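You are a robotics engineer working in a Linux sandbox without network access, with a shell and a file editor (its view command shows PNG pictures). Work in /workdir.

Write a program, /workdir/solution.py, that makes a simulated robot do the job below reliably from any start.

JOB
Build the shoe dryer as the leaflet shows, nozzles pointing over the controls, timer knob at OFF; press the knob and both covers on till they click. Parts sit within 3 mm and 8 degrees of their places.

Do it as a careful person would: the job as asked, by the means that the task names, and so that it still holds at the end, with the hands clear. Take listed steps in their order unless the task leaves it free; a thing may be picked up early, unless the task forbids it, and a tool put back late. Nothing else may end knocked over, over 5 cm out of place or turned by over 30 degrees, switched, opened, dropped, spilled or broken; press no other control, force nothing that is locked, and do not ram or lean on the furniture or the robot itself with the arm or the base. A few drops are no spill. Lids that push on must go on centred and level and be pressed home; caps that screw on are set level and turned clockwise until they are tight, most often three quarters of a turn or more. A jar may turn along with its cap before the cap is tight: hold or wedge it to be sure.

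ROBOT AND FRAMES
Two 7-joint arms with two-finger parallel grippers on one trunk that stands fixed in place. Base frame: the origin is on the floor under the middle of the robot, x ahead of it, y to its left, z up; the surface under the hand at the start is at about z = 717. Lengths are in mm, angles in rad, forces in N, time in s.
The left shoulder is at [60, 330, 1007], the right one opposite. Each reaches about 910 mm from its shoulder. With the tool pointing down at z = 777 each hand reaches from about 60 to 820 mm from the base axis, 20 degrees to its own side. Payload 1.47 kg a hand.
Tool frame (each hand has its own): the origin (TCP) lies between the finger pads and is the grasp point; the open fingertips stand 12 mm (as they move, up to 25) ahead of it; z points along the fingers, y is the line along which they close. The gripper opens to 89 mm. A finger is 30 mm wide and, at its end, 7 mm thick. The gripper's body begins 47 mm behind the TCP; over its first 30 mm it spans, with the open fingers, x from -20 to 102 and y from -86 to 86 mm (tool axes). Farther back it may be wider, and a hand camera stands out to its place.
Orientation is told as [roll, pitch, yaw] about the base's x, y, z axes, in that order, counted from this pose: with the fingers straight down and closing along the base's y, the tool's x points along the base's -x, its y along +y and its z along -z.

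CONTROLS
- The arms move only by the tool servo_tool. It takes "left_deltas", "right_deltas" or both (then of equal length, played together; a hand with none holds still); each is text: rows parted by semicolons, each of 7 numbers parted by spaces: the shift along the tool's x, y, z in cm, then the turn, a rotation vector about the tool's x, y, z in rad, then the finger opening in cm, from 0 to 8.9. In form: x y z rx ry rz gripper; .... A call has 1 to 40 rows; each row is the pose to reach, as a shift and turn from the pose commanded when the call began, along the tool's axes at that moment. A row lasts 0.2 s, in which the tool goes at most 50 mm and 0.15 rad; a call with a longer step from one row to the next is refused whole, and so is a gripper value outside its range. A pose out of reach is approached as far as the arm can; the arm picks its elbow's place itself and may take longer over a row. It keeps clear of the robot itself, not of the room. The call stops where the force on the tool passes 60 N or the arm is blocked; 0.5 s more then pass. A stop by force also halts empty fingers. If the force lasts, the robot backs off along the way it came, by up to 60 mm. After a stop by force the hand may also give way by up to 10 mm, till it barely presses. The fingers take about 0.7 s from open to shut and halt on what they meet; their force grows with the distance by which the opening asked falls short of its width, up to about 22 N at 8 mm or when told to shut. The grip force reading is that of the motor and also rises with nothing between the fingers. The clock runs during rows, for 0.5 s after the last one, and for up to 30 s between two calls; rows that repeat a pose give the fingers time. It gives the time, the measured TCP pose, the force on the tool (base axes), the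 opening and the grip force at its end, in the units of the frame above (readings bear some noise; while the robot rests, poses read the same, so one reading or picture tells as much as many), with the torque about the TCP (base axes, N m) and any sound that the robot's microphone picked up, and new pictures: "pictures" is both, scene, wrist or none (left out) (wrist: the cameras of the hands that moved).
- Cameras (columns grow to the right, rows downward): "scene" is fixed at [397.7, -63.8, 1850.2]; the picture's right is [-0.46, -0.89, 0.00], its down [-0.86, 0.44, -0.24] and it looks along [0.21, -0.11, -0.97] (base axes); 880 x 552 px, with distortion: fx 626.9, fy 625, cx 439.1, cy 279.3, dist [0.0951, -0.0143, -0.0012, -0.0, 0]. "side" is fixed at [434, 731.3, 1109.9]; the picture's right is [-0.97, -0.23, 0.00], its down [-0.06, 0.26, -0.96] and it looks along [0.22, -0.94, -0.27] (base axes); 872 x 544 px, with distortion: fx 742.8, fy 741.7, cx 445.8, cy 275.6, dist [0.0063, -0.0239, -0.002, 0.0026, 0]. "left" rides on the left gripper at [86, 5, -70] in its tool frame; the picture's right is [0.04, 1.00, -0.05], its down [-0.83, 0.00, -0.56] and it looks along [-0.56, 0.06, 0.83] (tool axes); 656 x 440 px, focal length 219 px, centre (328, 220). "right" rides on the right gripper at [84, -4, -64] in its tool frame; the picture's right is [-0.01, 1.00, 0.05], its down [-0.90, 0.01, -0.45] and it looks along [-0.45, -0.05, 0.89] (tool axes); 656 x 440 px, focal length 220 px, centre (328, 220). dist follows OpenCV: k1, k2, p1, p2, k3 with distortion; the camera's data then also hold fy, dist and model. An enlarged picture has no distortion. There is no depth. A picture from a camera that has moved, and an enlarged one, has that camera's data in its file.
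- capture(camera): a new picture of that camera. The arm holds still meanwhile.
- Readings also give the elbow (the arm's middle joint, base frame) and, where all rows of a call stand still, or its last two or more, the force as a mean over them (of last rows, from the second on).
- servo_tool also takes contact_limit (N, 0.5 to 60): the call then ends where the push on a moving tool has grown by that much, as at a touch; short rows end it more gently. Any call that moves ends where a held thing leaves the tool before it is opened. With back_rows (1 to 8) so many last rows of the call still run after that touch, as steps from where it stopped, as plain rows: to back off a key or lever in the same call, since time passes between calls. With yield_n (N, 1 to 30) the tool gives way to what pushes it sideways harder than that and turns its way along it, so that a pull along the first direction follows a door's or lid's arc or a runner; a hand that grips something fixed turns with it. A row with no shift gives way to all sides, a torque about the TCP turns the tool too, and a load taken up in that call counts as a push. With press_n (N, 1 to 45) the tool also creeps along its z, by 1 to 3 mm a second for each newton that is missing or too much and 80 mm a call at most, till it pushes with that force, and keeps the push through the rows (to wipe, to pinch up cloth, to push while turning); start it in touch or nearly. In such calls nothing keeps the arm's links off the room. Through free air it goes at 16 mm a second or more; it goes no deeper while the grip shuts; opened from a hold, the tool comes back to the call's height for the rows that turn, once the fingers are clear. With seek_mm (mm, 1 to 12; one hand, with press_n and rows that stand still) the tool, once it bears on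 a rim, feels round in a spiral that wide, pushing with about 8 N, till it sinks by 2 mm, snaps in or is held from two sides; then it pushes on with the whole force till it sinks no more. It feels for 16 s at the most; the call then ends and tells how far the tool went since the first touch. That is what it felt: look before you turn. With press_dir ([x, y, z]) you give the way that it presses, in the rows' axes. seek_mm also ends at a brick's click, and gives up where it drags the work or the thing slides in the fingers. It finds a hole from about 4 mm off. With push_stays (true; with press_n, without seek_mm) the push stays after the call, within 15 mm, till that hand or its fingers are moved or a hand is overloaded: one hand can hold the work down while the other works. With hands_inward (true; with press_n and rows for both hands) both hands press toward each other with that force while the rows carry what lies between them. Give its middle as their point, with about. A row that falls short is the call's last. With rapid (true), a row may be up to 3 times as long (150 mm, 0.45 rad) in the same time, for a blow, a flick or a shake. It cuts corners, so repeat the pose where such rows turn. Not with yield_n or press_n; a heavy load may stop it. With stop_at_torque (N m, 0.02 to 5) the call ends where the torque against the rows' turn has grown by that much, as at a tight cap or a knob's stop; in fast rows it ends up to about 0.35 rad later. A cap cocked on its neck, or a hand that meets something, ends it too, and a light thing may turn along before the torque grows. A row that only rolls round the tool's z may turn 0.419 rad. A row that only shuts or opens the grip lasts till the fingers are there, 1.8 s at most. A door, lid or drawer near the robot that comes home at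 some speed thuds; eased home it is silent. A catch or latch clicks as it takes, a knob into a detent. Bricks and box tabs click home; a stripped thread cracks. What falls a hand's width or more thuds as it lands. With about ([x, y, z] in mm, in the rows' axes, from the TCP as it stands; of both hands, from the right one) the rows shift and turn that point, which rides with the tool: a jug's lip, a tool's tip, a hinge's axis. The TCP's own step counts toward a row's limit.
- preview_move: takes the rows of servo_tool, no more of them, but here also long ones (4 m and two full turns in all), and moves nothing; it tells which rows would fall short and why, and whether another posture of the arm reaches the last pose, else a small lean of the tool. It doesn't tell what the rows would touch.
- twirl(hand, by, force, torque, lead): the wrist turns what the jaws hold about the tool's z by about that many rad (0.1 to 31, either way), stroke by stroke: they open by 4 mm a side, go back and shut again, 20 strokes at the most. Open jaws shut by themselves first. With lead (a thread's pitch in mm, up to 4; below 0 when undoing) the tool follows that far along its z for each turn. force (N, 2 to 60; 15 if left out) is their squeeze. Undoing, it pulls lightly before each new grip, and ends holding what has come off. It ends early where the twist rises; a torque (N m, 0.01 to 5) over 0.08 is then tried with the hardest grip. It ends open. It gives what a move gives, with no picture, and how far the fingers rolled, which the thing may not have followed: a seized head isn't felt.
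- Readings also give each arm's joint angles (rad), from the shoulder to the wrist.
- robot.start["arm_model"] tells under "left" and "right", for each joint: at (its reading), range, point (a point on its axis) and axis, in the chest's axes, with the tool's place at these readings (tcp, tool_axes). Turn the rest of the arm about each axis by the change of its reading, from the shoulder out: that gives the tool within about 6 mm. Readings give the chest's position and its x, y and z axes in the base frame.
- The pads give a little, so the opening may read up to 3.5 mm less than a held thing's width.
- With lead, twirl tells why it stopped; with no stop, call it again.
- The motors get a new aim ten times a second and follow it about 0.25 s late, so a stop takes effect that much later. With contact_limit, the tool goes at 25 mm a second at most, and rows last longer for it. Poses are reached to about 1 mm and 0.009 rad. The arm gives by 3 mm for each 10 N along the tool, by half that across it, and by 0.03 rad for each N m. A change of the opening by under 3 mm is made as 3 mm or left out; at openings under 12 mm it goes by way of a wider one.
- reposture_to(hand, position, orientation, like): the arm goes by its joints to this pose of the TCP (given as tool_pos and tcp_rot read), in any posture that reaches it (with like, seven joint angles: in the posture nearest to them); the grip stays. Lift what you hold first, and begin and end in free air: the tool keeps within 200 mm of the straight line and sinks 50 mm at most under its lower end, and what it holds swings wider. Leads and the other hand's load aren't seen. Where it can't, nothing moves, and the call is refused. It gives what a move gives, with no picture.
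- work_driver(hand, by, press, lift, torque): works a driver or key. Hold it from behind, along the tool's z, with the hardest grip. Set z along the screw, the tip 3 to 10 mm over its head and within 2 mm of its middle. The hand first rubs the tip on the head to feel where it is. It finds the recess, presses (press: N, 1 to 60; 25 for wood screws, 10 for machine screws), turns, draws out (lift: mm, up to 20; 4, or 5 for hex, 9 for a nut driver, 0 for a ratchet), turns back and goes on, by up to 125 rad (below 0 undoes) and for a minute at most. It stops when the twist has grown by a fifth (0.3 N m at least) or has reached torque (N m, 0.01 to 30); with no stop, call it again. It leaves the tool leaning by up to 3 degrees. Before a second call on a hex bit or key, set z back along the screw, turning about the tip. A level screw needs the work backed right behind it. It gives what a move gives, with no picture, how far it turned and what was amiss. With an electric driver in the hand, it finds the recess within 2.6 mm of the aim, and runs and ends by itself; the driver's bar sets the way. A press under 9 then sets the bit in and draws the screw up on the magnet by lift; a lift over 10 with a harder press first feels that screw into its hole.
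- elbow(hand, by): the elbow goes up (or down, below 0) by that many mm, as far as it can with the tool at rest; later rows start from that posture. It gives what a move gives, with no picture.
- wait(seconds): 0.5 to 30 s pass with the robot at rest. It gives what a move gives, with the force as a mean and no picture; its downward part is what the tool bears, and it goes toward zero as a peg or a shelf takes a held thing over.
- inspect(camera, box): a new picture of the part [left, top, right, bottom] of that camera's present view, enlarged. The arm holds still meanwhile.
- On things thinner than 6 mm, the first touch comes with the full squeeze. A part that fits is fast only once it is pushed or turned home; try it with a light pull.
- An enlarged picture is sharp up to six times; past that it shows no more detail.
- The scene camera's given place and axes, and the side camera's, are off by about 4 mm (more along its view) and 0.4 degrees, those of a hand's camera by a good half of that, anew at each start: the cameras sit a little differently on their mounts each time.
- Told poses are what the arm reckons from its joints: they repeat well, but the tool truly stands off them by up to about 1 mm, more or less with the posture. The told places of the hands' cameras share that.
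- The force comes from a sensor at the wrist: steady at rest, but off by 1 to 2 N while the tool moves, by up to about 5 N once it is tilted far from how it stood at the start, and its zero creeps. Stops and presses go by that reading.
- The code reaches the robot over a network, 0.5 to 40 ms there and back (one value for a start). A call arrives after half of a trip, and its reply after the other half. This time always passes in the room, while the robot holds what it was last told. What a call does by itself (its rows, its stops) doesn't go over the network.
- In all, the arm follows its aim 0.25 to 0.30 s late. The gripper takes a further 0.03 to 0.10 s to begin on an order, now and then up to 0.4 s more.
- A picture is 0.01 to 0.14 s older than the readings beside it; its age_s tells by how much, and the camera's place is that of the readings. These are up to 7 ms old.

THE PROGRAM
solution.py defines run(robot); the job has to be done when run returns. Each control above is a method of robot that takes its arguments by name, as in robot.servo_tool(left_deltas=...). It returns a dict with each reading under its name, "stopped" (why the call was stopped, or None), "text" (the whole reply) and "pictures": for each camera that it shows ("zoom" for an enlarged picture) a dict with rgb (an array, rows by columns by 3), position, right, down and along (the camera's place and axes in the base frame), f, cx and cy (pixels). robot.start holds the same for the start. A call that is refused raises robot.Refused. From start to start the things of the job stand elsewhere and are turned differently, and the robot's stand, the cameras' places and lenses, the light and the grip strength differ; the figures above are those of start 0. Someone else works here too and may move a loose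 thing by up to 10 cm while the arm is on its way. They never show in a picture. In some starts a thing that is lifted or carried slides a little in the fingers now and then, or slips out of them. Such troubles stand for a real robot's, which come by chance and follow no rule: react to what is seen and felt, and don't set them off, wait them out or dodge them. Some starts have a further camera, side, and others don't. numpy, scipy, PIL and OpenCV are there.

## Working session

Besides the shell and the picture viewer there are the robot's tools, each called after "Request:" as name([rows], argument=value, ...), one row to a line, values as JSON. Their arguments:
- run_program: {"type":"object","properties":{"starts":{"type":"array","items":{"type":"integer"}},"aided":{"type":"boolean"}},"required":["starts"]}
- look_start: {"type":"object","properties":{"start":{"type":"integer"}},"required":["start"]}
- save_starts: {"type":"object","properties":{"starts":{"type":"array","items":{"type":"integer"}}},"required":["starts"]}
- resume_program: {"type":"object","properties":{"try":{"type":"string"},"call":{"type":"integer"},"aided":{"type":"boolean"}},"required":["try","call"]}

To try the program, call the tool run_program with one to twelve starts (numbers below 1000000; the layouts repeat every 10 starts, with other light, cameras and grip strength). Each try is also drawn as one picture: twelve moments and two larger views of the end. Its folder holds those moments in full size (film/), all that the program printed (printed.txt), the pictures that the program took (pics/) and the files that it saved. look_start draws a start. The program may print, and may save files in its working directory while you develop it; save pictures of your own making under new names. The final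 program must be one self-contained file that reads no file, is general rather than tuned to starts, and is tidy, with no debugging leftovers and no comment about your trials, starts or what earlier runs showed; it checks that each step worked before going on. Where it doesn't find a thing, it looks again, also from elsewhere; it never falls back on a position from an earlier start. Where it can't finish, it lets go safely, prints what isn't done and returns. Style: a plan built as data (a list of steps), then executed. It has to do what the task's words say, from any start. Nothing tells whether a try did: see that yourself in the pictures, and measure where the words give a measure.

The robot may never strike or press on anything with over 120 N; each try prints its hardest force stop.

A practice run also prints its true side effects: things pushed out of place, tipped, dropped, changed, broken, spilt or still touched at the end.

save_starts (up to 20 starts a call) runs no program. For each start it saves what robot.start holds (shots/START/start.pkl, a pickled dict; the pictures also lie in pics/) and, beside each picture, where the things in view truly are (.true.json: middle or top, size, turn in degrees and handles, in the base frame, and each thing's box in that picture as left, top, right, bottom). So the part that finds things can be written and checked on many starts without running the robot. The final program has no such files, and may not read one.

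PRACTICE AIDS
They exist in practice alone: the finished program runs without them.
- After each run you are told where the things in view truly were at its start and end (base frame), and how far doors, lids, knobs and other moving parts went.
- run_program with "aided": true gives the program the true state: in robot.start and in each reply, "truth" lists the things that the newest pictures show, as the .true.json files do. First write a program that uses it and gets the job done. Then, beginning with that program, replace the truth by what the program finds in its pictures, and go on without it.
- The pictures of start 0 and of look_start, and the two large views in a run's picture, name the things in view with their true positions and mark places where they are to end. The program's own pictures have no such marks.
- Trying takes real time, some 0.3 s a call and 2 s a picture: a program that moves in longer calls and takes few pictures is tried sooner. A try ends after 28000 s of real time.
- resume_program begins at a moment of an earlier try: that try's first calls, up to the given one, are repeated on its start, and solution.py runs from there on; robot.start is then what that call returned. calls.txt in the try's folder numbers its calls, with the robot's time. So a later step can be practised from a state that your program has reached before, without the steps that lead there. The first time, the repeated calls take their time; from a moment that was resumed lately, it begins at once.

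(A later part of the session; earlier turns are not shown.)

```bash
cd /workdir && cat src/e_arm.py src/f_scene.py
```

```text
# ======================================================================================
# The hand and the arm
# ======================================================================================

PAD_HALF_WIDTH, PAD_LENGTH = 15.0, 38.0
WIDE_OPEN = 88.0
ROW_SHIFT, ROW_TURN, MOST_ROWS = 36.0, 0.13, 40


def fingertips(opening):
    """How far the fingertips stand ahead of the TCP; they swing on links 55 mm long."""
    return np.sqrt(55.0 ** 2 - (np.asarray(opening) / 2 - 9.0) ** 2) - 30.0


def finger_balls(opening):
    """Rows of x, y, z, radius that fill the fingers and their links, in the tool frame."""
    half, tip = opening / 2, fingertips(opening)
    balls = [(x, half + 3.3, tip - back, 3.3) for x in np.linspace(-12.3, 12.3, 6) for back in (3.2, 8, 14, 21, 28, 35)]
    balls += [(x, half + 8, tip - back, 5) for x in (-3.5, 3.5) for back in (13, 20, 27, 34)]
    balls += [(x, half + 9.5, tip - 44, 8.5) for x in (-9, 0, 9)]
    balls += [(x, half / 2 + 14, tip - 57, 9) for x in (-8, 8)]
    balls += [(0, half + 22, tip - 58, 11), (0, 44 + 0.37 * opening, -37 - 0.3 * opening, 11)]
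    return np.vstack([balls, np.array(balls) * [1, -1, 1, 1]])


PALM_BALLS = np.array([(x, y, -59, 14) for x in (-9, 9) for y in (-38, -19, 0, 19, 38)]
                      + [(0, y, -80, 27) for y in (-26, 0, 26)] + [(0, y, -110, 32) for y in (-20, 20)]
                      + [(-33, 0, z, 26) for z in (-92, -106)]
                      + [(0, 0, -145, 42), (0, 0, -180, 44), (0, 0, -215, 50), (0, 0, -255, 54)], float)


def hand_screen(opening):
    """The hand as its own camera sees it."""
    half, tip = opening / 2, fingertips(opening)
    solids = [box((-22, -51, -150), (22, 51, -46))]
    for side in (1, -1):
        for x, inner, outer, back, front in [(16.3, -0.3, 7.3, 40, -0.8), (9, 6, 14, 39, 7), (18, 0, 19, 52, 36),
                                             (12, 10, 43, 76, 44), (17, -10, 18, 76, 48)]:
            solids.append(box((-x, side * (half + inner), tip - back), (x, side * (half + outer), tip - front)))
    return Shape(solids, spacing=0)


def lean_and_yaw(R):
    lean = swing(-Z, R[:, 2])
    return lean, heading((rot(-lean) @ R @ TOOL_DOWN)[:, 0])


def between(A, B, shares, extra_yaw=0.0):
    """Tool poses on the straight way from A to B; lean and yaw change evenly."""
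    (lean_a, yaw_a), (lean_b, yaw_b) = lean_and_yaw(A[:3, :3]), lean_and_yaw(B[:3, :3])
    t = np.asarray(shares, float)[:, None]
    poses = np.tile(np.eye(4), (len(t), 1, 1))
    poses[:, :3, 3] = A[:3, 3] + t * (B[:3, 3] - A[:3, 3])
    yaws = yaw_a + t * (wrap(yaw_b - yaw_a) + extra_yaw)
    poses[:, :3, :3] = rot(lean_a + t * (lean_b - lean_a)) @ rot(yaws * Z) @ TOOL_DOWN
    return poses


def stroke(A, B, shift=ROW_SHIFT, turn=ROW_TURN, extra_yaw=0.0):
    """Poses from A (left out) to B in steps no longer than these, shorter at both ends."""
    probe = between(A, B, np.linspace(0, 1, 9), extra_yaw)
    distance, angle = 8 * np.max([gap(p, q) for p, q in zip(probe, probe[1:])], 0)
    count = int(np.ceil(max(distance / shift, angle / turn, 1e-6)))
    steps = np.r_[0.5, np.ones(count - 1), 0.5]
    return between(A, B, np.cumsum(steps) / count, extra_yaw)


class Dropped(Trouble):
    """The part has left the fingers."""


class Arm:
    """One arm: what it can reach, the room it takes, and the calls that move it."""

    def __init__(self, robot, side):
        self.robot, self.side = robot, side
        model = robot.start["arm_model"][side]
        points, axes = np.array(model["point"]), unit(model["axis"])
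        tool_z = np.array(model["tool_axes"])[2]
        self.shoulder = points[1] + robot.start["chest position"]
        self.upper_arm, self.forearm = length(points[3] - points[1]), length(points[5] - points[3])
        self.forearm_kink = np.arccos(abs(axes[4] @ unit(points[5] - points[3])))
        self.tool_length = (model["tcp"] - points[5]) @ tool_z
        self.wrist_offset = length(np.cross(model["tcp"] - points[5], tool_z))
        self.swivel_sense, self.roll_sense = np.sign(axes[0] @ Z), np.sign(axes[6] @ Z)
        self.heard = []
        self.note(robot.start)
        self.aim, self.asked_opening = self.pose, WIDE_OPEN
        self.lens = View(robot.start["pictures"][side])
        self.mount = inv(self.pose) @ self.lens.told
        self.correction = np.eye(4)
        camera = apply(self.mount, [0, 0, -13])
        bracket = [(*(camera + t * ([28, 0, -125] - camera)), 11) for t in (0.35, 0.55, 0.75)]
        self.palm = np.vstack([PALM_BALLS, [(*camera, 25)], bracket])
        outward = np.sign(self.shoulder[1])
        self.home = pose(self.shoulder + [240, 0, 10], rot(Z * (np.pi - 1.2 * outward)) @ TOOL_DOWN)

    def note(self, reply):
        side = self.side
        turn = Rotation.from_euler("xyz", reply[f"{side}_tcp_rot"]).as_matrix()
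        self.pose = pose(reply[f"{side}_tool_pos"], turn @ TOOL_DOWN)
        self.opening = reply[f"{side}_opening"]
        self.force = np.array(reply[f"{side}_wrist_force"])
        self.joints = np.array(reply[f"{side}_joint angles"])
        self.elbow = np.array(reply[f"{side}_elbow"])
        self.heard += [line for line in reply["text"].lower().splitlines() if "sound" in line]

    # ---- reach

    def posture(self, poses):
        """The elbow-up posture for each tool pose."""
        x, z, tcp = poses[:, :3, 0], poses[:, :3, 2], poses[:, :3, 3]
        flange = tcp - self.tool_length * z
        outward = unit((flange - self.shoulder) * [1, 1, 0])
        forearm = unit(outward - 0.3 * Z)
        full = self.upper_arm + self.forearm
        for _ in range(4):
            offset = unit(forearm - z * np.sum(forearm * z, 1, keepdims=True))
            wrist = flange - self.wrist_offset * offset
            line = wrist - self.shoulder
            span = np.clip(length(line), 100, full - 1)
            rise = np.arctan2(line[:, 2], length(line[:, :2]))
            slope = rise - np.arccos((span ** 2 + self.forearm ** 2 - self.upper_arm ** 2) / (2 * span * self.forearm))
            outward = unit(line * [1, 1, 0])
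            forearm = outward * np.cos(slope - self.forearm_kink)[:, None] + Z * np.sin(slope - self.forearm_kink)[:, None]
        elbow = wrist - self.forearm * (outward * np.cos(slope)[:, None] + Z * np.sin(slope)[:, None])
        hinge = np.cross(offset, z)
        return {"wrist": wrist, "elbow": elbow, "hinge": hinge, "slack": full - length(line),
                "bend": np.arccos(np.clip(np.sum(forearm * z, 1), -1, 1)),
                "twist": np.arccos(np.clip(np.sum(hinge * np.cross(Z, outward), 1), -1, 1)),
                "roll": np.arctan2(np.sum(x * hinge, 1), np.sum(x * offset, 1))}

    def strain(self, poses, leeway=0.0):
        """How awkward each pose is for the arm: 0 if easy, infinite if out of reach."""
        p = self.posture(poses)
        roll = np.abs(p["roll"])
        able = ((p["slack"] > 10 - 6 * leeway) & (p["slack"] < 420) & (p["bend"] > 0.3 - 0.2 * leeway)
                & (p["bend"] < 2.3) & (p["twist"] < 1.7 + 0.3 * leeway) & (roll < 2.5 + 0.2 * leeway))
        cost = (np.clip((45 - p["slack"]) / 35, 0, 1) ** 2 + np.clip((roll - 1.8) / 0.9, 0, 1) ** 2
                + np.clip((0.6 - p["bend"]) / 0.3, 0, 1) ** 2 + 0.3 * np.clip(p["twist"] - 0.7, 0, 1))
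        return np.where(able, cost, np.inf)

    def balls(self, poses, openings):
        """Centres (pose by ball) and radii of balls that fill the hand and the forearm."""
        sizes, which = np.unique(np.broadcast_to(openings, len(poses)), return_inverse=True)
        own = np.array([np.vstack([finger_balls(size), self.palm]) for size in sizes])[which]
        hand = np.einsum("nij,nbj->nbi", poses[:, :3, :3], own[..., :3]) + poses[:, None, :3, 3]
        p = self.posture(poses)
        arm = [p["wrist"] + t * (p["elbow"] - p["wrist"]) + aside * p["hinge"]
               for t, aside in [(0, -35), (0, 35), (0.2, -35), (0.2, 35), (0.4, 0), (0.6, 0), (0.8, 0)]]
        return np.hstack([hand, np.stack(arm, 1)]), np.r_[own[0, :, 3], 52, 52, 52, 52, 60, 65, 75]

    # ---- moving

    def follow(self, poses, opening=None, **options):
        """Runs the tool through these poses. Gives the reason if the call was stopped."""
        if opening is not None:
            self.asked_opening = float(np.clip(opening, 0, WIDE_OPEN))
        for first in range(0, len(poses), MOST_ROWS):
            batch = poses[first:first + MOST_ROWS]
            steps = inv(self.aim) @ np.array(batch)
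            rows = np.column_stack([steps[:, :3, 3] / 10, rotvec(steps[:, :3, :3]), [self.asked_opening / 10] * len(steps)])
            text = "; ".join(" ".join(f"{value:.4f}" for value in row) for row in rows)
            reply = self.robot.servo_tool(**{f"{self.side}_deltas": text}, **options)
            self.note(reply)
            log_move(self, batch, options, reply)  #DEV
            distance, angle = gap(batch[-1], self.pose)
            arrived = distance < 3 and angle < 0.03 and "press_n" not in options
            self.aim = batch[-1] if arrived and not reply["stopped"] else self.pose
            if reply["stopped"] and "left the tool" in reply["stopped"]:
                raise Dropped("the part slipped out of the fingers")
            if reply["stopped"] or not (arrived or "press_n" in options):
                return reply["stopped"] or "the tool fell short"
        return None

    def glide(self, target, step=ROW_SHIFT, opening=None, **options):
        return self.follow(stroke(self.aim, target, step), opening, **options)

    def set_opening(self, opening):
        self.follow([self.aim], opening)

    def go_home_first(self):
        """From the pose of the start to the resting pose, unwinding the wrist on the way."""
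        azimuth = heading(self.pose[:3, 3] - self.shoulder)
        unwound = pose(self.home[:3, 3], rot(Z * (np.pi + azimuth)) @ TOOL_DOWN)
        short_way = wrap(lean_and_yaw(unwound[:3, :3])[1] - lean_and_yaw(self.pose[:3, :3])[1])
        laps = np.round((-self.roll_sense * self.joints[6] - short_way) / (2 * np.pi))
        self.follow([*stroke(self.aim, unwound, extra_yaw=2 * np.pi * laps), *stroke(unwound, self.home)], 30)
        self.raise_elbow()

    def raise_elbow(self):
        """At the resting pose, brings the elbow back into the upright plane through the wrist."""
        if length(self.posture(self.pose[None])["elbow"][0] - self.elbow) < 35:
            return
        azimuth = heading(self.pose[:3, 3] - self.shoulder)
        like = [self.swivel_sense * azimuth, -0.6, 0, self.joints[3], 0, 1.2, self.joints[6]]
        angles = Rotation.from_matrix(self.pose[:3, :3] @ TOOL_DOWN).as_euler("xyz")
        try:
            self.note(self.robot.reposture_to(hand=self.side, position=self.pose[:3, 3].tolist(),
                                              orientation=angles.tolist(), like=[float(q) for q in like]))
        except self.robot.Refused:
            return
        self.aim = self.pose
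        log('reposture', self.side, self.joints, self.elbow, self.posture(self.pose[None])["elbow"][0])  #DEV

    # ---- seeing

    def photo(self, points=None, margin=8.0):
        """A picture of the hand's camera, enlarged on these points if any; None if they are out of view."""
        self.lens.told = self.pose @ self.mount
        self.lens.correct(self.correction)
        picture = take_picture(self.robot, self.side, self.lens, points, margin)
        return picture and Photo(picture, self.correction, [(hand_screen(self.opening), self.pose)])


def take_picture(robot, camera, lens, points=None, margin=0.0):
    if points is None:
        return robot.capture(camera=camera)["pictures"][camera]
    pixels = lens.project(points)
    border = margin * lens.f / max(lens.local(points)[:, 2].mean(), 30)
    low = np.clip(pixels.min(0) - border, 0, lens.size)
    high = np.clip(pixels.max(0) + border, 0, lens.size)
    if (high - low).min() < 8:
        return None
    if ((high - low) / lens.size).max() > 0.85:
        return take_picture(robot, camera, lens)
    half = np.maximum(high - low, lens.size / 6) / 2
    middle = np.clip((low + high) / 2, half, lens.size - half)
    return robot.inspect(camera=camera, box=[int(v) for v in np.r_[middle - half, middle + half]])["pictures"]["zoom"]


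# ======================================================================================
# The view from above: the board and the dryer's base
# ======================================================================================

def hues(rgb, white):
    """Redness, blueness and lightness of each pixel, as logarithms against this white."""
    r, g, b = np.moveaxis(np.log((rgb + 4.0) / (np.asarray(white, np.float32) + 4.0)), -1, 0)
    return r - g, b - g, (r + g + b) / 3


def disc(diameter):
    size = 2 * int(diameter / 2) + 1
    return cv2.getStructuringElement(cv2.MORPH_ELLIPSE, (size, size))


def largest_patch(mask, what):
    count, labels, stats, _ = cv2.connectedComponentsWithStats(mask.astype(np.uint8))
    if count < 2:
        raise Trouble(f"the {what} is not in sight")
    return labels == 1 + np.argmax(stats[1:, cv2.CC_STAT_AREA])


def pixels_of(mask):
    return np.argwhere(mask)[:, ::-1]


def outline_mask(view, points):
    """The pixels inside the convex outline of these points."""
    mask = np.zeros(view.size[::-1], np.uint8)
    outline = cv2.convexHull(np.clip(view.project(points), -2e4, 2e4).round().astype(np.int32))
    return cv2.fillConvexPoly(mask, outline, 1).astype(bool)


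@dataclass
class Slab:
    """A level rectangle: its pose, with x along it and y away from the robot, and its half sizes."""
    pose: np.ndarray
    half: np.ndarray

    @classmethod
    def over(cls, points):
        """The rectangle that these evenly spread points of a level plane fill best."""
        def sides(angle):
            found, sharpness = [], 0.0
            for values in (points @ rot(Z * angle))[:, :2].T:
                counts, bins = np.histogram(values, np.arange(values.min() - 12, values.max() + 12))
                counts = ndimage.gaussian_filter1d(counts.astype(float), 2.0)
                found.append(bins[np.flatnonzero(counts > 0.3 * counts.max())[[0, -1]]] + 0.5)
                sharpness += np.sum(np.diff(counts) ** 2)
            return sharpness, np.array(found)

        angle = heading(np.linalg.eigh(np.cov(points[:, :2].T))[1][:, 1])
        for step in (0.025, 0.003):
            angle = max(angle + step * np.arange(-8, 9), key=lambda a: sides(a)[0])
        angle += np.pi * (rot(Z * angle)[:, 1] @ points.mean(0) < 0)
        found = sides(angle)[1]
        return cls(spin(angle) @ pose([*found.mean(1), points[0, 2]]), np.ptp(found, axis=1) / 2)

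    @property
    def z(self):
        return self.pose[2, 3]

    def corners(self, margin=0.0, height=0.0):
        return apply(self.pose, oblong(*2 * (self.half + margin), height))

    def beyond(self, points):
        """How far these points lie outside the rectangle, along it and across it."""
        return np.abs(apply(inv(self.pose), points)[..., :2]) - self.half

    def distance(self, points):
        """How far these points are from the block under the rectangle; below 0 inside it."""
        outside = np.concatenate([self.beyond(points), points[..., 2:] - self.z], -1)
        return length(np.maximum(outside, 0)) + np.minimum(outside.max(-1), 0)


def find_board(view, z):
    rgb = cv2.GaussianBlur(view.rgb.astype(np.float32), (0, 0), 0.8)
    red, blue, _ = hues(rgb, np.median(rgb, (0, 1)))
    warm = largest_patch((red - blue > 0.3) & (blue < -0.1), "board")
    wood = np.hypot(red - np.median(red[warm]), blue - np.median(blue[warm])) < 0.4 * np.median((red - blue)[warm])
    whole = largest_patch(cv2.morphologyEx(wood.astype(np.uint8), cv2.MORPH_CLOSE, disc(9)), "board")
    return Slab.over(view.on_level(pixels_of(wood & whole), z))


def find_base(photo, board, shape):
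    """The base is the large white patch on the board; its edges tell which way round it stands."""
    rgb = photo.blurred(0.8)
    red, blue, light = hues(rgb, np.median(rgb, (0, 1)))
    over_board = outline_mask(photo, board.corners(25, BASE_HEIGHT))
    plain = over_board & (np.hypot(red, blue) < 0.2)
    white = ndimage.binary_fill_holes(plain & (light > np.percentile(light[plain], 85) - 0.25))
    grain = photo.grain(board.pose[:3, 3])
    patch = largest_patch(cv2.morphologyEx(white.astype(np.uint8), cv2.MORPH_OPEN, disc(40 / grain)), "base")
    top = Slab.over(photo.on_level(pixels_of(patch), board.z + BASE_HEIGHT))
    fits = [fit_shape(shape, top.pose @ spin(angle) @ pose(Y * aside), [photo], spring(30, (0.1, 0.1, 10)),
                      reaches=(9, 6, 4, 4, 3, 2)) for angle in (0, np.pi) for aside in (0, 7)]
    best = max(fits, key=lambda fit: fit.support)
    if best.support < 0.5:
        raise Trouble("the base is not in sight")
    log('base in scene', [round(f.support, 2) for f in fits], show(best.pose))  #DEV
    return pose(photo.on_level(photo.project(best.pose[:3, 3]), top.z), best.pose[:3, :3])


def mosaic(robot, camera, lens, points, zoom):
    """One enlarged picture of the region round these points, put together from several."""
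    wanted = outline_mask(lens, points)
    left, top, width, height = cv2.boundingRect(wanted.astype(np.uint8))
    counts = np.ceil(np.array([width, height]) / (lens.size / zoom - 8)).astype(int)
    matrix = np.diag([zoom * lens.f, zoom * lens.f, 1.0])
    matrix[:2, 2] = zoom * (lens.centre - [left, top])
    size = (int(zoom * width), int(zoom * height))
    whole, weights = np.zeros((*size[::-1], 3), np.float32), np.full(size[::-1], 1e-6, np.float32)
    columns = np.linspace(left, left + width, counts[0] + 1).astype(int)
    rows = np.linspace(top, top + height, counts[1] + 1).astype(int)
    for (x0, x1), (y0, y1) in itertools.product(zip(columns, columns[1:]), zip(rows, rows[1:])):
        if wanted[y0:y1, x0:x1].mean() > 0.02:
            frame = np.clip([x0 - 4, y0 - 4, x1 + 4, y1 + 4], 0, np.tile(lens.size, 2))
            tile = View(robot.inspect(camera=camera, box=frame.tolist())["pictures"]["zoom"])
            own = np.array([[tile.f, 0, tile.centre[0]], [0, tile.f, tile.centre[1]], [0, 0, 1]])
            warp = matrix @ lens.told[:3, :3].T @ tile.told[:3, :3] @ inv(own)
            inward = np.minimum.outer(*(np.minimum(np.arange(n), np.arange(n)[::-1]) for n in tile.size[::-1]))
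            weight = cv2.warpPerspective(inward.astype(np.float32), warp, size)
            whole += weight[..., None] * cv2.warpPerspective(tile.rgb, warp, size, flags=cv2.INTER_CUBIC)
            weights += weight
    right, down, along, position = lens.told[:3].T
    return {"rgb": whole / weights[..., None] + 0.5, "covered": weights[..., None] > 1,
            "position": position, "right": right, "down": down, "along": along,
            "f": matrix[0, 0], "cx": matrix[0, 2] + 0.5, "cy": matrix[1, 2] + 0.5}


# ======================================================================================
# Several views together: the cameras' true places, and what stands round the work
# ======================================================================================

def locate_base(photo, shape, guess):
    """The base as one roughly known camera sees it."""
    best = Fit(guess, 0.0, 0.0, np.inf)
    coarse, loose = photo.crop(apply(guess, shape.corners), 60, 1.0), spring(25, 2)
    for offset in sorted(itertools.product((0, 18, -18), repeat=3), key=length):
        if coarse is not None and best.support < 0.8:
            rough = fit_shape(shape, shifted(guess, offset), [coarse], loose, reaches=(12, 9, 6, 4, 2.5))
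            best = max(best, fit_shape(shape, rough.pose, [photo], loose, reaches=(2.5, 1.5, 1, 0.7, 0.7)),
                       key=lambda fit: fit.support)
    return best


def calibrate(sightings, guess):
    """The base's pose, the kit's scale and each camera's correction, from (camera, photo, fit) triples."""
    marks = np.vstack([oblong(250, 110, 0), [(*at, SPIGOT_HEIGHT) for at in SPIGOTS]])
    cameras = sorted({camera for camera, _, _ in sightings})
    seen = [photo.local(apply(fit.pose, marks)) for _, photo, fit in sightings]
    errors = np.concatenate([[4, 4, 8, 0.007, 0.007, 0.007] if camera == "scene" else [2.5] * 3 + [0.005] * 3
                             for camera in cameras])

    def unpack(x):
        steps = (x[5:] * errors).reshape(-1, 6)
        return (pose(x[:3], rot(Z * x[3])), x[4],
                {camera: pose(step[:3], rot(step[3:])) for camera, step in zip(cameras, steps)})

    def misses(x):
        base, scale, corrections = unpack(x)
        found = [np.cross(apply(inv(photo.told @ corrections[camera]) @ base, scale * marks), unit(points)).ravel()
                 for (camera, photo, _), points in zip(sightings, seen)]
        return np.r_[np.concatenate(found) / 0.25, x[5:]]

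    first = np.r_[guess[:3, 3], heading(guess[:, 0]), 1, np.zeros(len(errors))]
    solution = least_squares(misses, first, loss="soft_l1", f_scale=2.0, x_scale="jac")
    log('calibrated', solution.x[:5].round(3).tolist(), 'rms', 0.25 * solution.fun.std(), (solution.x[5:] * errors * np.tile([1, 1, 1, 57, 57, 57], len(cameras))).round(1))  #DEV
    log('   per view', (0.25 * solution.fun[:24 * len(seen)].reshape(-1, 24).std(1)).round(2))  #DEV
    return unpack(solution.x)


def edge_points(photo, neighbours):
    """Points in space of the edges in a picture, found again in pictures from a little aside."""
    def free_image(view):
        image = view.blurred(0.8).copy()
        hand = np.zeros(view.size[::-1], np.uint8)
        for shape, T in view.screens:
            for triangle in np.clip(view.project(apply(T, shape.triangles)), -2e4, 2e4):
                cv2.fillConvexPoly(hand, triangle.astype(np.int32), 1)
        image[cv2.dilate(hand, disc(9)) > 0] = np.nan
        return np.log(image + 12)

    grid = np.array(list(itertools.product((-2, 0, 2), repeat=2)))

    def patches(image, pixels):
        values = cv2.remap(image, (pixels[:, None] + grid).astype(np.float32), None, cv2.INTER_LINEAR,
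                           borderValue=[np.nan] * 3)
        mean = values.mean(1, keepdims=True)
        return (values - 0.6 * mean - 0.3 * mean.mean(2, keepdims=True)).reshape(len(pixels), -1), values.std(1).mean(1)

    image = free_image(photo)
    dx, dy = (np.nan_to_num(250 * cv2.Sobel(image, -1, *order)).astype(np.int16) for order in ((1, 0), (0, 1)))
    pixels = pixels_of(cv2.Canny(dx, dy, 45, 90, L2gradient=True))
    pixels = pixels[thin_out(pixels, 2)][:30000]
    if not len(pixels):
        return np.zeros((0, 3))
    own, contrast = patches(image, pixels)
    rays = photo.rays(pixels)
    rays /= (rays @ photo.pose[:3, 2])[:, None]
    nearness = np.linspace(1 / 3000, 1 / 130, 130)
    costs = np.empty((len(nearness), len(neighbours), len(pixels)), np.float32)
    for k, view in enumerate(neighbours):
        image = free_image(view)
        for n, near in enumerate(nearness):
            costs[n, k] = np.abs(patches(image, view.project(photo.eye + rays / near))[0] - own).mean(1)
    count = np.isfinite(costs).sum(1)
    costs = np.where(count >= 2, np.nansum(costs, 1) / np.maximum(count, 1), 9.0)
    best = costs.argmin(0)
    rival = np.where(np.abs(np.arange(len(nearness))[:, None] - best) > 3, costs, 9.0).min(0)
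    sure = (costs.min(0) < 0.45 * contrast) & (rival > 1.6 * costs.min(0) + 0.004)
    return photo.eye + rays[sure] / nearness[best[sure], None]


def clusters_of(points, reach=14.0, least=25):
    """The larger groups of points that lie close together."""
    pairs = cKDTree(points).query_pairs(reach, output_type="ndarray")
    links = sparse.coo_matrix((np.ones(len(pairs)), pairs.T), shape=(len(points),) * 2)
    labels = sparse.csgraph.connected_components(links, directed=False)[1]
    return [points[labels == label] for label in np.flatnonzero(np.bincount(labels) >= least)]


def sheet_among(points):
    """Those of the points that lie on the best plane through them."""
    a, b, c = np.random.default_rng(0).choice(points, (3, 200))
    normals = unit(np.cross(b - a, c - a))
    on_plane = (np.abs(points @ normals.T - np.sum(a * normals, 1)) < 7) & (length(normals) > 0.5)
    return points[on_plane[:, on_plane.sum(0).argmax()]]
```

```bash
cd /workdir && cat src/g_search.py src/h_room.py
```

```text
# ======================================================================================
# Finding parts in a picture
# ======================================================================================

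EDGE_DIRECTIONS = 8
CELL = 1.5      # grid of the search


class Palette:
    """Tells the kit's colours apart for one camera, judged by the white base and the wooden board."""

    def __init__(self, photos, deck, board):
        def usual(points):
            pixels = [(photo, photo.project(points[photo.open_to(points)]).astype(int)) for photo in photos]
            return np.median(np.vstack([photo.rgb[at[:, 1], at[:, 0]] for photo, at in pixels]), 0)

        spread = np.array(list(itertools.product(np.linspace(-0.9, 0.9, 40), np.linspace(-0.9, 0.9, 20), [0])))
        bare = apply(board.pose, spread * [*board.half, 0])
        self.white = usual(apply(deck.pose, spread * [*deck.half, 0]))
        self.wood = hues(usual(bare[deck.beyond(bare).max(1) > 25]), self.white)

    def masks(self, rgb):
        red, blue, light = hues(rgb, self.white)
        warmth = (red - blue) / (self.wood[0] - self.wood[1])
        masks = {"red": red > self.wood[0] + 0.2, "blue": blue - red > 0.5, "green": (red < -0.1) & (blue < -0.06)}
        plain = (warmth < 0.4) & ~np.any(list(masks.values()), 0)
        return masks | {"wood": (warmth > 0.5) & (red < self.wood[0] + 0.3), "grey": plain,
                        "black": plain & (light < self.wood[2] - 0.2), "white": plain & (light > -0.25)}


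def from_above(photo, region, grain):
    """The picture as the same camera would take it looking straight down on this level region."""
    flat = copy.copy(photo)
    flat.pose = pose(photo.eye, region.pose[:3, :3] * [1, -1, -1])
    flat.f = (photo.eye[2] - region.z) / grain
    flat.size = 2 * np.ceil(region.half / grain).astype(int)
    flat.centre = flat.size / 2 - flat.local(region.pose[:3, 3])[:2] / grain
    before, after = (np.array([[v.f, 0, v.centre[0]], [0, v.f, v.centre[1]], [0, 0, 1]]) for v in (photo, flat))
    warp = after @ flat.pose[:3, :3].T @ photo.pose[:3, :3] @ inv(before)
    flat.rgb = cv2.warpPerspective(photo.rgb, warp, tuple(flat.size), borderMode=cv2.BORDER_REPLICATE)
    flat._blurred = {}
    return flat


def silhouette(view, shape, T):
    mask = np.zeros(view.size[::-1], np.uint8)
    triangles = apply(T, shape.triangles)
    for triangle in np.clip(view.project(triangles[(view.local(triangles)[..., 2] > 1).any(1)]), -2e4, 2e4):
        cv2.fillConvexPoly(mask, triangle.round().astype(np.int32), 1)
    return mask.astype(bool)


def colour_share(kind, T, photos, others):
    """How much of a part at this pose shows the colour that it should have."""
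    right = total = 0
    for photo in photos:
        points = apply(T, kind.shape.skin[::2])
        at = photo.project(points[photo.open_to(points, others)]).round().astype(int)
        right += photo.palette.masks(photo.blurred(0.8)[at[:, 1], at[:, 0]])[kind.colour].sum()
        total += len(at)
    return right / max(total, 1)


def overlap(body, other):
    """The share of one body's skin that lies on or in the other."""
    (shape, T), (other_shape, other_T) = body, other
    into = inv(other_T) @ T
    if length(apply(into, shape.middle) - other_shape.middle) > shape.radius + other_shape.radius:
        return 0.0
    points = apply(into, shape.skin[::3])
    distance, nearest = cKDTree(other_shape.skin).query(points, k=3)
    depth = np.sum((other_shape.skin[nearest] - points[:, None]) * other_shape.skin_normals[nearest], 2)
    alike = np.sum(shape.skin_normals[::3] @ into[:3, :3].T * other_shape.skin_normals[nearest[:, 0]], 1) > 0.5
    return np.mean((depth.min(1) > 1.5) | (alike & (distance[:, 0] < 4)))


class Search:
    """Tries a kind's outlines all over a region of one picture."""

    def __init__(self, bench, photo, region):
        self.bench, self.region = bench, region
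        fine = from_above(photo, region, CELL / 2)
        self.view = from_above(photo, region, CELL)
        self.view.centre, self.view.size = fine.centre / 2, fine.size // 2
        image = fine.blurred(0.8)
        masks = photo.palette.masks(image)
        hidden = ~photo.shows(photo.project(fine.on_level(np.indices(fine.size).T, region.z)))
        hidden |= ~fine.rgb.any(2)
        for screen in photo.screens + bench.screens:
            hidden |= silhouette(fine, *screen)
        for thing in bench.known():
            hidden |= silhouette(fine, *thing.body) & masks[thing.kind.colour]
        hidden = cv2.dilate(hidden.astype(np.uint8), disc(5)).astype(bool)
        tones = np.log(image + 18) @ OPPONENT.T
        dx, dy = (cv2.Sobel(tones, -1, *order, scale=0.2) for order in ((1, 0), (0, 1)))
        angles = np.arange(EDGE_DIRECTIONS) * np.pi / EDGE_DIRECTIONS
        rises = [length(dy * np.float32(np.cos(a)) - dx * np.float32(np.sin(a))) for a in angles]
        self.edges = []
        for k, rise in enumerate(rises):
            strength = np.maximum(rise - 1.5 * rises[k - EDGE_DIRECTIONS // 2], 0) * ~hidden
            clearness = cv2.GaussianBlur(cv2.dilate(strength ** 2 / (strength ** 2 + 0.05 ** 2), disc(5)), (0, 0), 1)
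            self.edges.append(clearness[::2, ::2])
        self.edges, self.hidden = np.array(self.edges), hidden[::2, ::2]
        self.masks = {colour: (mask & ~hidden)[::2, ::2].astype(np.float32) for colour, mask in masks.items()}

    def guesses(self, kind, rests):
        """Poses at which the kind may lie, the likeliest first."""
        shape, view, coloured = kind.shape, self.view, self.masks[kind.colour]
        layers = np.maximum([*(self.edges - 0.4 * self.edges.mean(0)), coloured], 0.45 * self.hidden).astype(np.float32)
        span = int(1.6 * shape.radius / CELL)
        lively = self.edges.max(0) * cv2.dilate(coloured, disc(3))
        cells = pixels_of((cv2.blur(coloured, (span, span)) > 0.06) & (cv2.blur(lively, (span, span)) > 0.05))
        spots = view.on_level(cells, self.region.z)
        found = []
        for rest in rests:
            height = apply(rest, shape.corners)[:, 2].max()
            patch = np.clip(7 * (view.eye[2] - self.region.z) / height, 25, 160)
            patches = np.unique(np.floor(spots[:, :2] / patch), axis=0, return_inverse=True)[1].ravel()
            for number in np.unique(patches):
                here, middle = cells[patches == number], spots[patches == number].mean(0)
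                for yaw in self.yaws(kind, rest):
                    T = pose(middle) @ spin(yaw) @ rest
                    scores = self.scores(layers, shape, T, here - view.project(middle))
                    for _ in range(2):
                        best = scores.argmax()
                        found.append((scores[best], shifted(T, view.on_level(here[best], self.region.z) - middle)))
                        scores = scores * (length(here - here[best]) > 25 / CELL)
        guesses = []
        for score, T in sorted(found, key=lambda item: -item[0])[:300]:
            centre = apply(T, shape.middle)
            ray = centre - view.eye
            T = shifted(T, ray * (self.bench.floor(centre) - self.region.z) / ray[2])
            rivals = [other for other in guesses if length(apply(other, shape.middle) - apply(T, shape.middle)) < 18]
            if score > 0.3 and len(rivals) < 3 and all(gap(T, other)[1] > 0.4 for other in rivals):
                guesses.append(T)
        return guesses

    def yaws(self, kind, rest):
        upright = abs(rest[2, 2]) > 0.99
        period = 2 * np.pi / (kind.turns if upright or "tube" in kind.name else 1)
        if not kind.grips:
            return heading(self.bench.board.pose[:, 0]) + np.array([0, np.pi / 2])
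        reach = length(apply(rest, kind.shape.corners)[:, :2]).max()
        return np.linspace(0, period, int(np.ceil(period / max(6 / reach, 0.15) - 0.3)), endpoint=False)

    def scores(self, layers, shape, T, shifts):
        index, trust = shape.lines_seen(apply(inv(T), self.view.eye))
        index = index[np.searchsorted(np.cumsum(trust), np.linspace(0, 0.999, 70) * trust.sum())]
        points = apply(T, np.vstack([shape.points[index], shape.skin[:30]]))
        pixels = self.view.project(points)
        along = self.view.project(points[:70] + shape.tangents[index] @ T[:3, :3].T) - pixels[:70]
        layer = np.r_[np.round(heading(along.T) * EDGE_DIRECTIONS / np.pi) % EDGE_DIRECTIONS, [EDGE_DIRECTIONS] * 30]
        steps = np.array([1, layers.shape[2]])
        offsets = np.round(pixels + shifts[0]) @ steps + layer * layers[0].size
        values = layers.take(offsets.astype(int)[:, None] + (np.round(shifts - shifts[0]) @ steps).astype(int), mode="clip")
        return values[:70].mean(0) * np.minimum(values[70:].mean(0) + 0.2, 1)


def rest_spring(shift=8.0, lift=4.0, tilt=10.0, yaw=20.0):
    return spring((shift, shift, lift), (tilt, tilt, yaw))


def fit_part(kind, T, photos, others, stiffness=None, reaches=(4, 3, 2, 1.5, 1, 0.7)):
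    """Fits a part in these photos. Its support also tells whether the colour is right."""
    shape, stiffness = kind.shape, rest_spring() if stiffness is None else stiffness
    crops = [crop for photo in photos if (crop := photo.crop(apply(T, shape.corners), 12 + 2 * reaches[0], 0.2))]
    others = [(s, P) for s, P in others if length(apply(P, s.middle) - T[:3, 3]) < s.radius + 200]
    fit = fit_shape(shape, T, crops, stiffness, others, reaches)
    if kind.is_round and kind.turns <= 2 and fit.support < 0.9:
        turns = np.arange(0, 2 * np.pi / kind.turns, 0.2)
        best = max((fit.pose @ spin(angle) for angle in turns), key=lambda P: marks_support(shape, P, crops, others))
        fit = max(fit, fit_shape(shape, best, crops, stiffness, others, (2, 1.5, 1, 0.7)), key=lambda f: f.support)
    fit.support *= min(1.0, colour_share(kind, fit.pose, crops, others) + 0.3)
    return fit


def marks_support(shape, T, photos, others):
    """Support for those lines of a round part that move as it turns."""
    moving = np.abs(np.sum(unit(shape.points * [1, 1, 0]) * shape.tangents, 1)) > 0.2
    lines = [photo.lines_of(shape, T, others) for photo in photos]
    return edge_support(shape, T, photos, [(index[moving[index]], trust[moving[index]]) for index, trust in lines], 1.2)[0]


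def find_missing(bench, photos, region, things):
    """Looks in the first photo for those of the things whose place is not known; all photos have a say."""
    search = None
    kinds = list(dict.fromkeys(thing.kind for thing in things))
    for (least, unusual), kind in itertools.product([(0.7, False), (0.58, True)], kinds):
        missing = [thing for thing in things if thing.kind is kind and thing.pose is None]
        if not missing or (unusual and not kind.grips):
            continue
        search = search or Search(bench, photos[0], region)
        guesses = (T for T in search.guesses(kind, kind.rests[:None if unusual else len(kind.usual)])
                   if bench.has_room_for(kind, T))
        stiffness = rest_spring() if kind.grips else rest_spring(lift=0.3, tilt=0.2, yaw=1)
        fits = [fit_part(kind, T, photos, bench.bodies(), stiffness) for T in itertools.islice(guesses, 4 * len(missing) + 4)]
        for fit in sorted(fits, key=lambda f: -f.support):
            if fit.support > 0.5 and bench.has_room_for(kind, fit.pose) and (unusual or not missing or fit.support < 0.75): log('     found', kind.name, unusual, len(missing), fit.support, fit.seen, show(fit.pose))  #DEV
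            if missing and fit.support > least and fit.seen > 4 * kind.shape.radius and bench.has_room_for(kind, fit.pose):
                thing = missing.pop()
                thing.pose, thing.support, search = fit.pose, fit.support, None


# ======================================================================================
# What stands where, and the ways between
# ======================================================================================

class Bench:
    """What is known of the work place."""

    def __init__(self, arms, board):
        self.arms, self.board = arms, board
        self.things, self.base = [], None
        self.screens = []                       # (shape, pose) of what hides parts but is none
        self.clutter = np.zeros((0, 3))         # points on things that are no part of the job
        self.open_ends = np.zeros(2, bool)      # whether the room was seen to go on beyond each end of the board
        self.phantoms = []                      # (kind, place) where a closer look showed nothing
        (long, wide), ahead = board.half, board.pose
        self.unexplored = [Slab(ahead @ pose(place), np.array(half)) for *place, half in [
            (0, 0, 170, (long + 300, wide + 60)), (0, wide + 230, 300, (long + 300, 200)),
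            (long + 170, 0, 320, (150, wide + 20)), (-long - 170, 0, 320, (150, wide + 20))]]

    @property
    def table(self):
        return self.board.z - BOARD_THICKNESS

    @property
    def deck(self):
        return Slab(self.base.pose, BASE_SIZE * self.base.kind.scale / 2)

    def floor(self, point):
        """The height of what a thing would lie on at this place."""
        return max([self.table] + [slab.z for slab in (self.board, self.deck) if slab.beyond(point).max() < 0])

    def above_floor(self, points):
        """How far points are from the table, the board and the base's body."""
        free = np.minimum(points[..., 2] - self.table, self.board.distance(points))
        if self.base:
            scale = self.base.kind.scale
            in_well = scale * WELL_WIDTH / 2 - length(apply(inv(self.base.pose), points)[..., :2] - np.multiply(WELL, scale))
            free = np.minimum(free, np.maximum(self.deck.distance(points), in_well))
        return free

    def known(self, but=()):
        return [thing for thing in self.things if thing.pose is not None and thing not in but]

    def bodies(self, but=()):
        return [thing.body for thing in self.known(but)]

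    def loose(self):
        return [thing for thing in self.things if thing.kind.grips and not thing.fitted]

    def has_room_for(self, kind, T):
        middle = apply(T, kind.shape.middle)
        if any(kind is other and length(middle - place) < 12 for other, place in self.phantoms):
            return False
        if not kind.grips and (self.board.beyond(middle).max() > -10 or any(
                length((thing.middle - middle)[:2]) < 18 for thing in self.known() if thing.kind.name != "nozzle")):
            return False
        return all(overlap((kind.shape, T), body) < 0.25 for body in self.bodies())

    def note_leaflet(self, points):
        """The largest upright sheet among these points hides what its pictures would be taken for."""
        along = apply(inv(self.board.pose), points)[:, 0]
        self.open_ends = np.array([np.sum(sign * along > self.board.half[0] + 600) > 300 for sign in (-1, 1)])
        clusters = clusters_of(self.raised(points))
        if clusters and np.ptp((sheet := sheet_among(max(clusters, key=len)))[:, 2]) > 150:
            self.screens = [(Shape([hull(sheet)], spacing=0), np.eye(4))]

    def raised(self, points):
        height, beyond = points[:, 2] - self.table, self.board.beyond(points).max(1)
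        points = points[(height > np.where(beyond > 15, 16, 40)) & (height < 500) & (beyond < 400)]
        return points[thin_out(points, 4.0)]

    def note_clutter(self, points):
        """What stands up from the table and is no known thing has to be kept clear of, down to the table."""
        points = self.raised(points)
        known = cKDTree(np.vstack([apply(T, shape.cloud) for shape, T in self.bodies()]))
        skins = []
        for cluster in clusters_of(points[known.query(points)[0] > 16], reach=20, least=40):
            solid = Shape([hull(np.vstack([cluster, cluster * [1, 1, 0] + Z * self.table]))], spacing=0)
            skins.append(solid.scatter(10.0)[0])
            log('clutter', len(cluster), apply(inv(self.board.pose), cluster).min(0).round(), apply(inv(self.board.pose), cluster).max(0).round())  #DEV
        self.clutter, self.unexplored = np.vstack([np.zeros((0, 3)), *skins]), []


class Room:
    """What one arm has to keep clear of."""

    def __init__(self, bench, arm, but=()):
        self.bench, self.arm = bench, arm
        points = np.vstack([np.zeros((0, 3))] + [apply(T, shape.cloud) for shape, T in bench.bodies(but)])
        other = next(a for a in bench.arms if a is not arm)
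        centres, radii = other.balls(other.home[None], 30)
        clouds = [(points[bench.above_floor(points) > 1], 0), (bench.clutter, 12), (centres[0, radii > 10], 55)]
        self.trees = [(cKDTree(cloud, balanced_tree=False), margin) for cloud, margin in clouds if len(cloud)]
        self.along = bench.board.pose[:3, 0]
        centres, radii = arm.balls(arm.home[None], 30)
        free = [(centres[0] @ self.along, radii + 30), (bench.board.corners() @ self.along, 150)]
        free += [(thing.middle @ self.along, 85) for thing in bench.known()]
        self.walls = np.array([min(np.min(at - room) for at, room in free), max(np.max(at + room) for at, room in free)])
        self.walls += bench.open_ends * [-200, 200]

    def clearance(self, centres, radii, enough=14.0):
        """The free space round each ball, up to enough; the floor is left out."""
        radii = np.broadcast_to(radii, centres.shape[:-1])
        along = centres @ self.along
        free = np.min([along - self.walls[0], self.walls[1] - along,
                       *(slab.distance(centres) for slab in self.bench.unexplored)], 0)
        for tree, margin in self.trees:
            near = length(np.clip(centres, tree.mins, tree.maxes) - centres) < radii + margin + enough
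            for group in (near & (radii <= 15), near & (radii > 15)):
                if group.any():
                    found = tree.query(centres[group], distance_upper_bound=radii[group].max() + margin + enough)[0]
                    free[group] = np.minimum(free[group], found - margin)
        return np.minimum(free - radii, enough)

    def freedom(self, poses, opening, load=None):
        """The least free space round the hand at each pose. The load is points in the tool frame."""
        centres, radii = self.arm.balls(poses, opening)
        if load is not None:
            carried = np.einsum("nij,pj->npi", poses[:, :3, :3], load) + poses[:, None, :3, 3]
            centres, radii = np.hstack([centres, carried]), np.r_[radii, np.ones(len(load))]
        return np.minimum(self.clearance(centres, radii), self.bench.above_floor(centres) - radii).min(1)

    def route(self, start, goal, opening, load=None):
        """Tool poses along a low, clear way; None if there is none."""
        ends = np.array([start[:3, 3], goal[:3, 3]])
        inward = unit((self.arm.shoulder - ends) * [1, 1, 0])
        spare = np.maximum(length((ends - self.arm.shoulder)[:, :2]) - 560, 0)
        at_ends = np.minimum(self.freedom(np.array([start, goal]), opening, load), 3) - 4
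        detours = sorted(itertools.product((0, 25, 50, 80, 115, 155, 200, 260), (0, 35, 80, 140, 220)),
                         key=lambda detour: detour[0] + 0.7 * detour[1])
        tight = None
        for rise, pull in detours:
            stops = [start, *(shifted(end, way * min(pull, most) + Z * max(0, ends[:, 2].min() + rise - end[2, 3]))
                              for end, way, most in zip((start, goal), inward, spare)), goal]
            for laps in (0, 1, -1):
                legs = [leg for leg in zip(stops, stops[1:], (0, 2 * np.pi * laps, 0))
                        if leg[0] is stops[1] or gap(*leg[:2])[0] > 0.01]
                poses = np.vstack([stroke(A, B, 14, 0.1, extra) for A, B, extra in legs])
                if np.isinf(self.arm.strain(poses, leeway=1.0)[2:]).any():
                    continue
                needed = np.min(at_ends + 0.25 * length(poses[:, None, :3, 3] - ends), 1)
                for part in (slice(1, None, 4), slice(None)):
                    free = self.freedom(poses[part], opening, load)
                    margin = free[free < needed[part]].min(initial=np.inf)
                    if margin < (12 if tight else 4):
                        break
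                else:
                    tight = [T for A, B, extra in legs for T in stroke(A, B, extra_yaw=extra)]
                    if margin >= 12:
                        return tight
                break
        return tight

    def viewpoints(self, target, distances, sight, opening, bonus):
        """Free tool poses from which the hand's camera sees the target, the best first.

        The sight is the line of sight in the tool frame; the bonus rates lines of sight and rotations.
        """
        arm = self.arm
        azimuth = heading(target - arm.shoulder)
        leans = [np.zeros(3)] + [-angle * rot(Z * (azimuth + aside))[:, 1]
                                 for angle in (0.3, 0.6, 0.85) for aside in (-1.6, -0.8, 0, 0.8, 1.6)]
        turns = np.array([rot(lean) @ rot(Z * yaw) @ TOOL_DOWN for lean in leans for yaw in np.arange(12) * np.pi / 6])
        away = np.repeat(distances, len(turns))
        poses = np.tile(np.eye(4), (len(away), 1, 1))
        poses[:, :3, :3] = turns = np.tile(turns, (len(distances), 1, 1))
        sights = turns @ sight
        poses[:, :3, 3] = target - away[:, None] * sights - turns @ arm.mount[:3, 3]
        cost = arm.strain(poses) + away / 150 + 0.3 * np.abs(arm.posture(poses)["roll"]) - bonus(sights, turns)
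        bodies = [(shape, inv(T)) for shape, T in self.bench.bodies() if length(apply(T, shape.middle) - target) > 20]
        for k in np.argsort(cost)[:np.isfinite(cost).sum()]:
            eye, near = target - away[k] * sights[k], target - 15 * sights[k]
            if self.freedom(poses[k:k + 1], opening)[0] >= 13 and not any(
                    shape.hides(apply(back, eye), apply(back, [near]))[0] for shape, back in bodies):
                yield poses[k]
```

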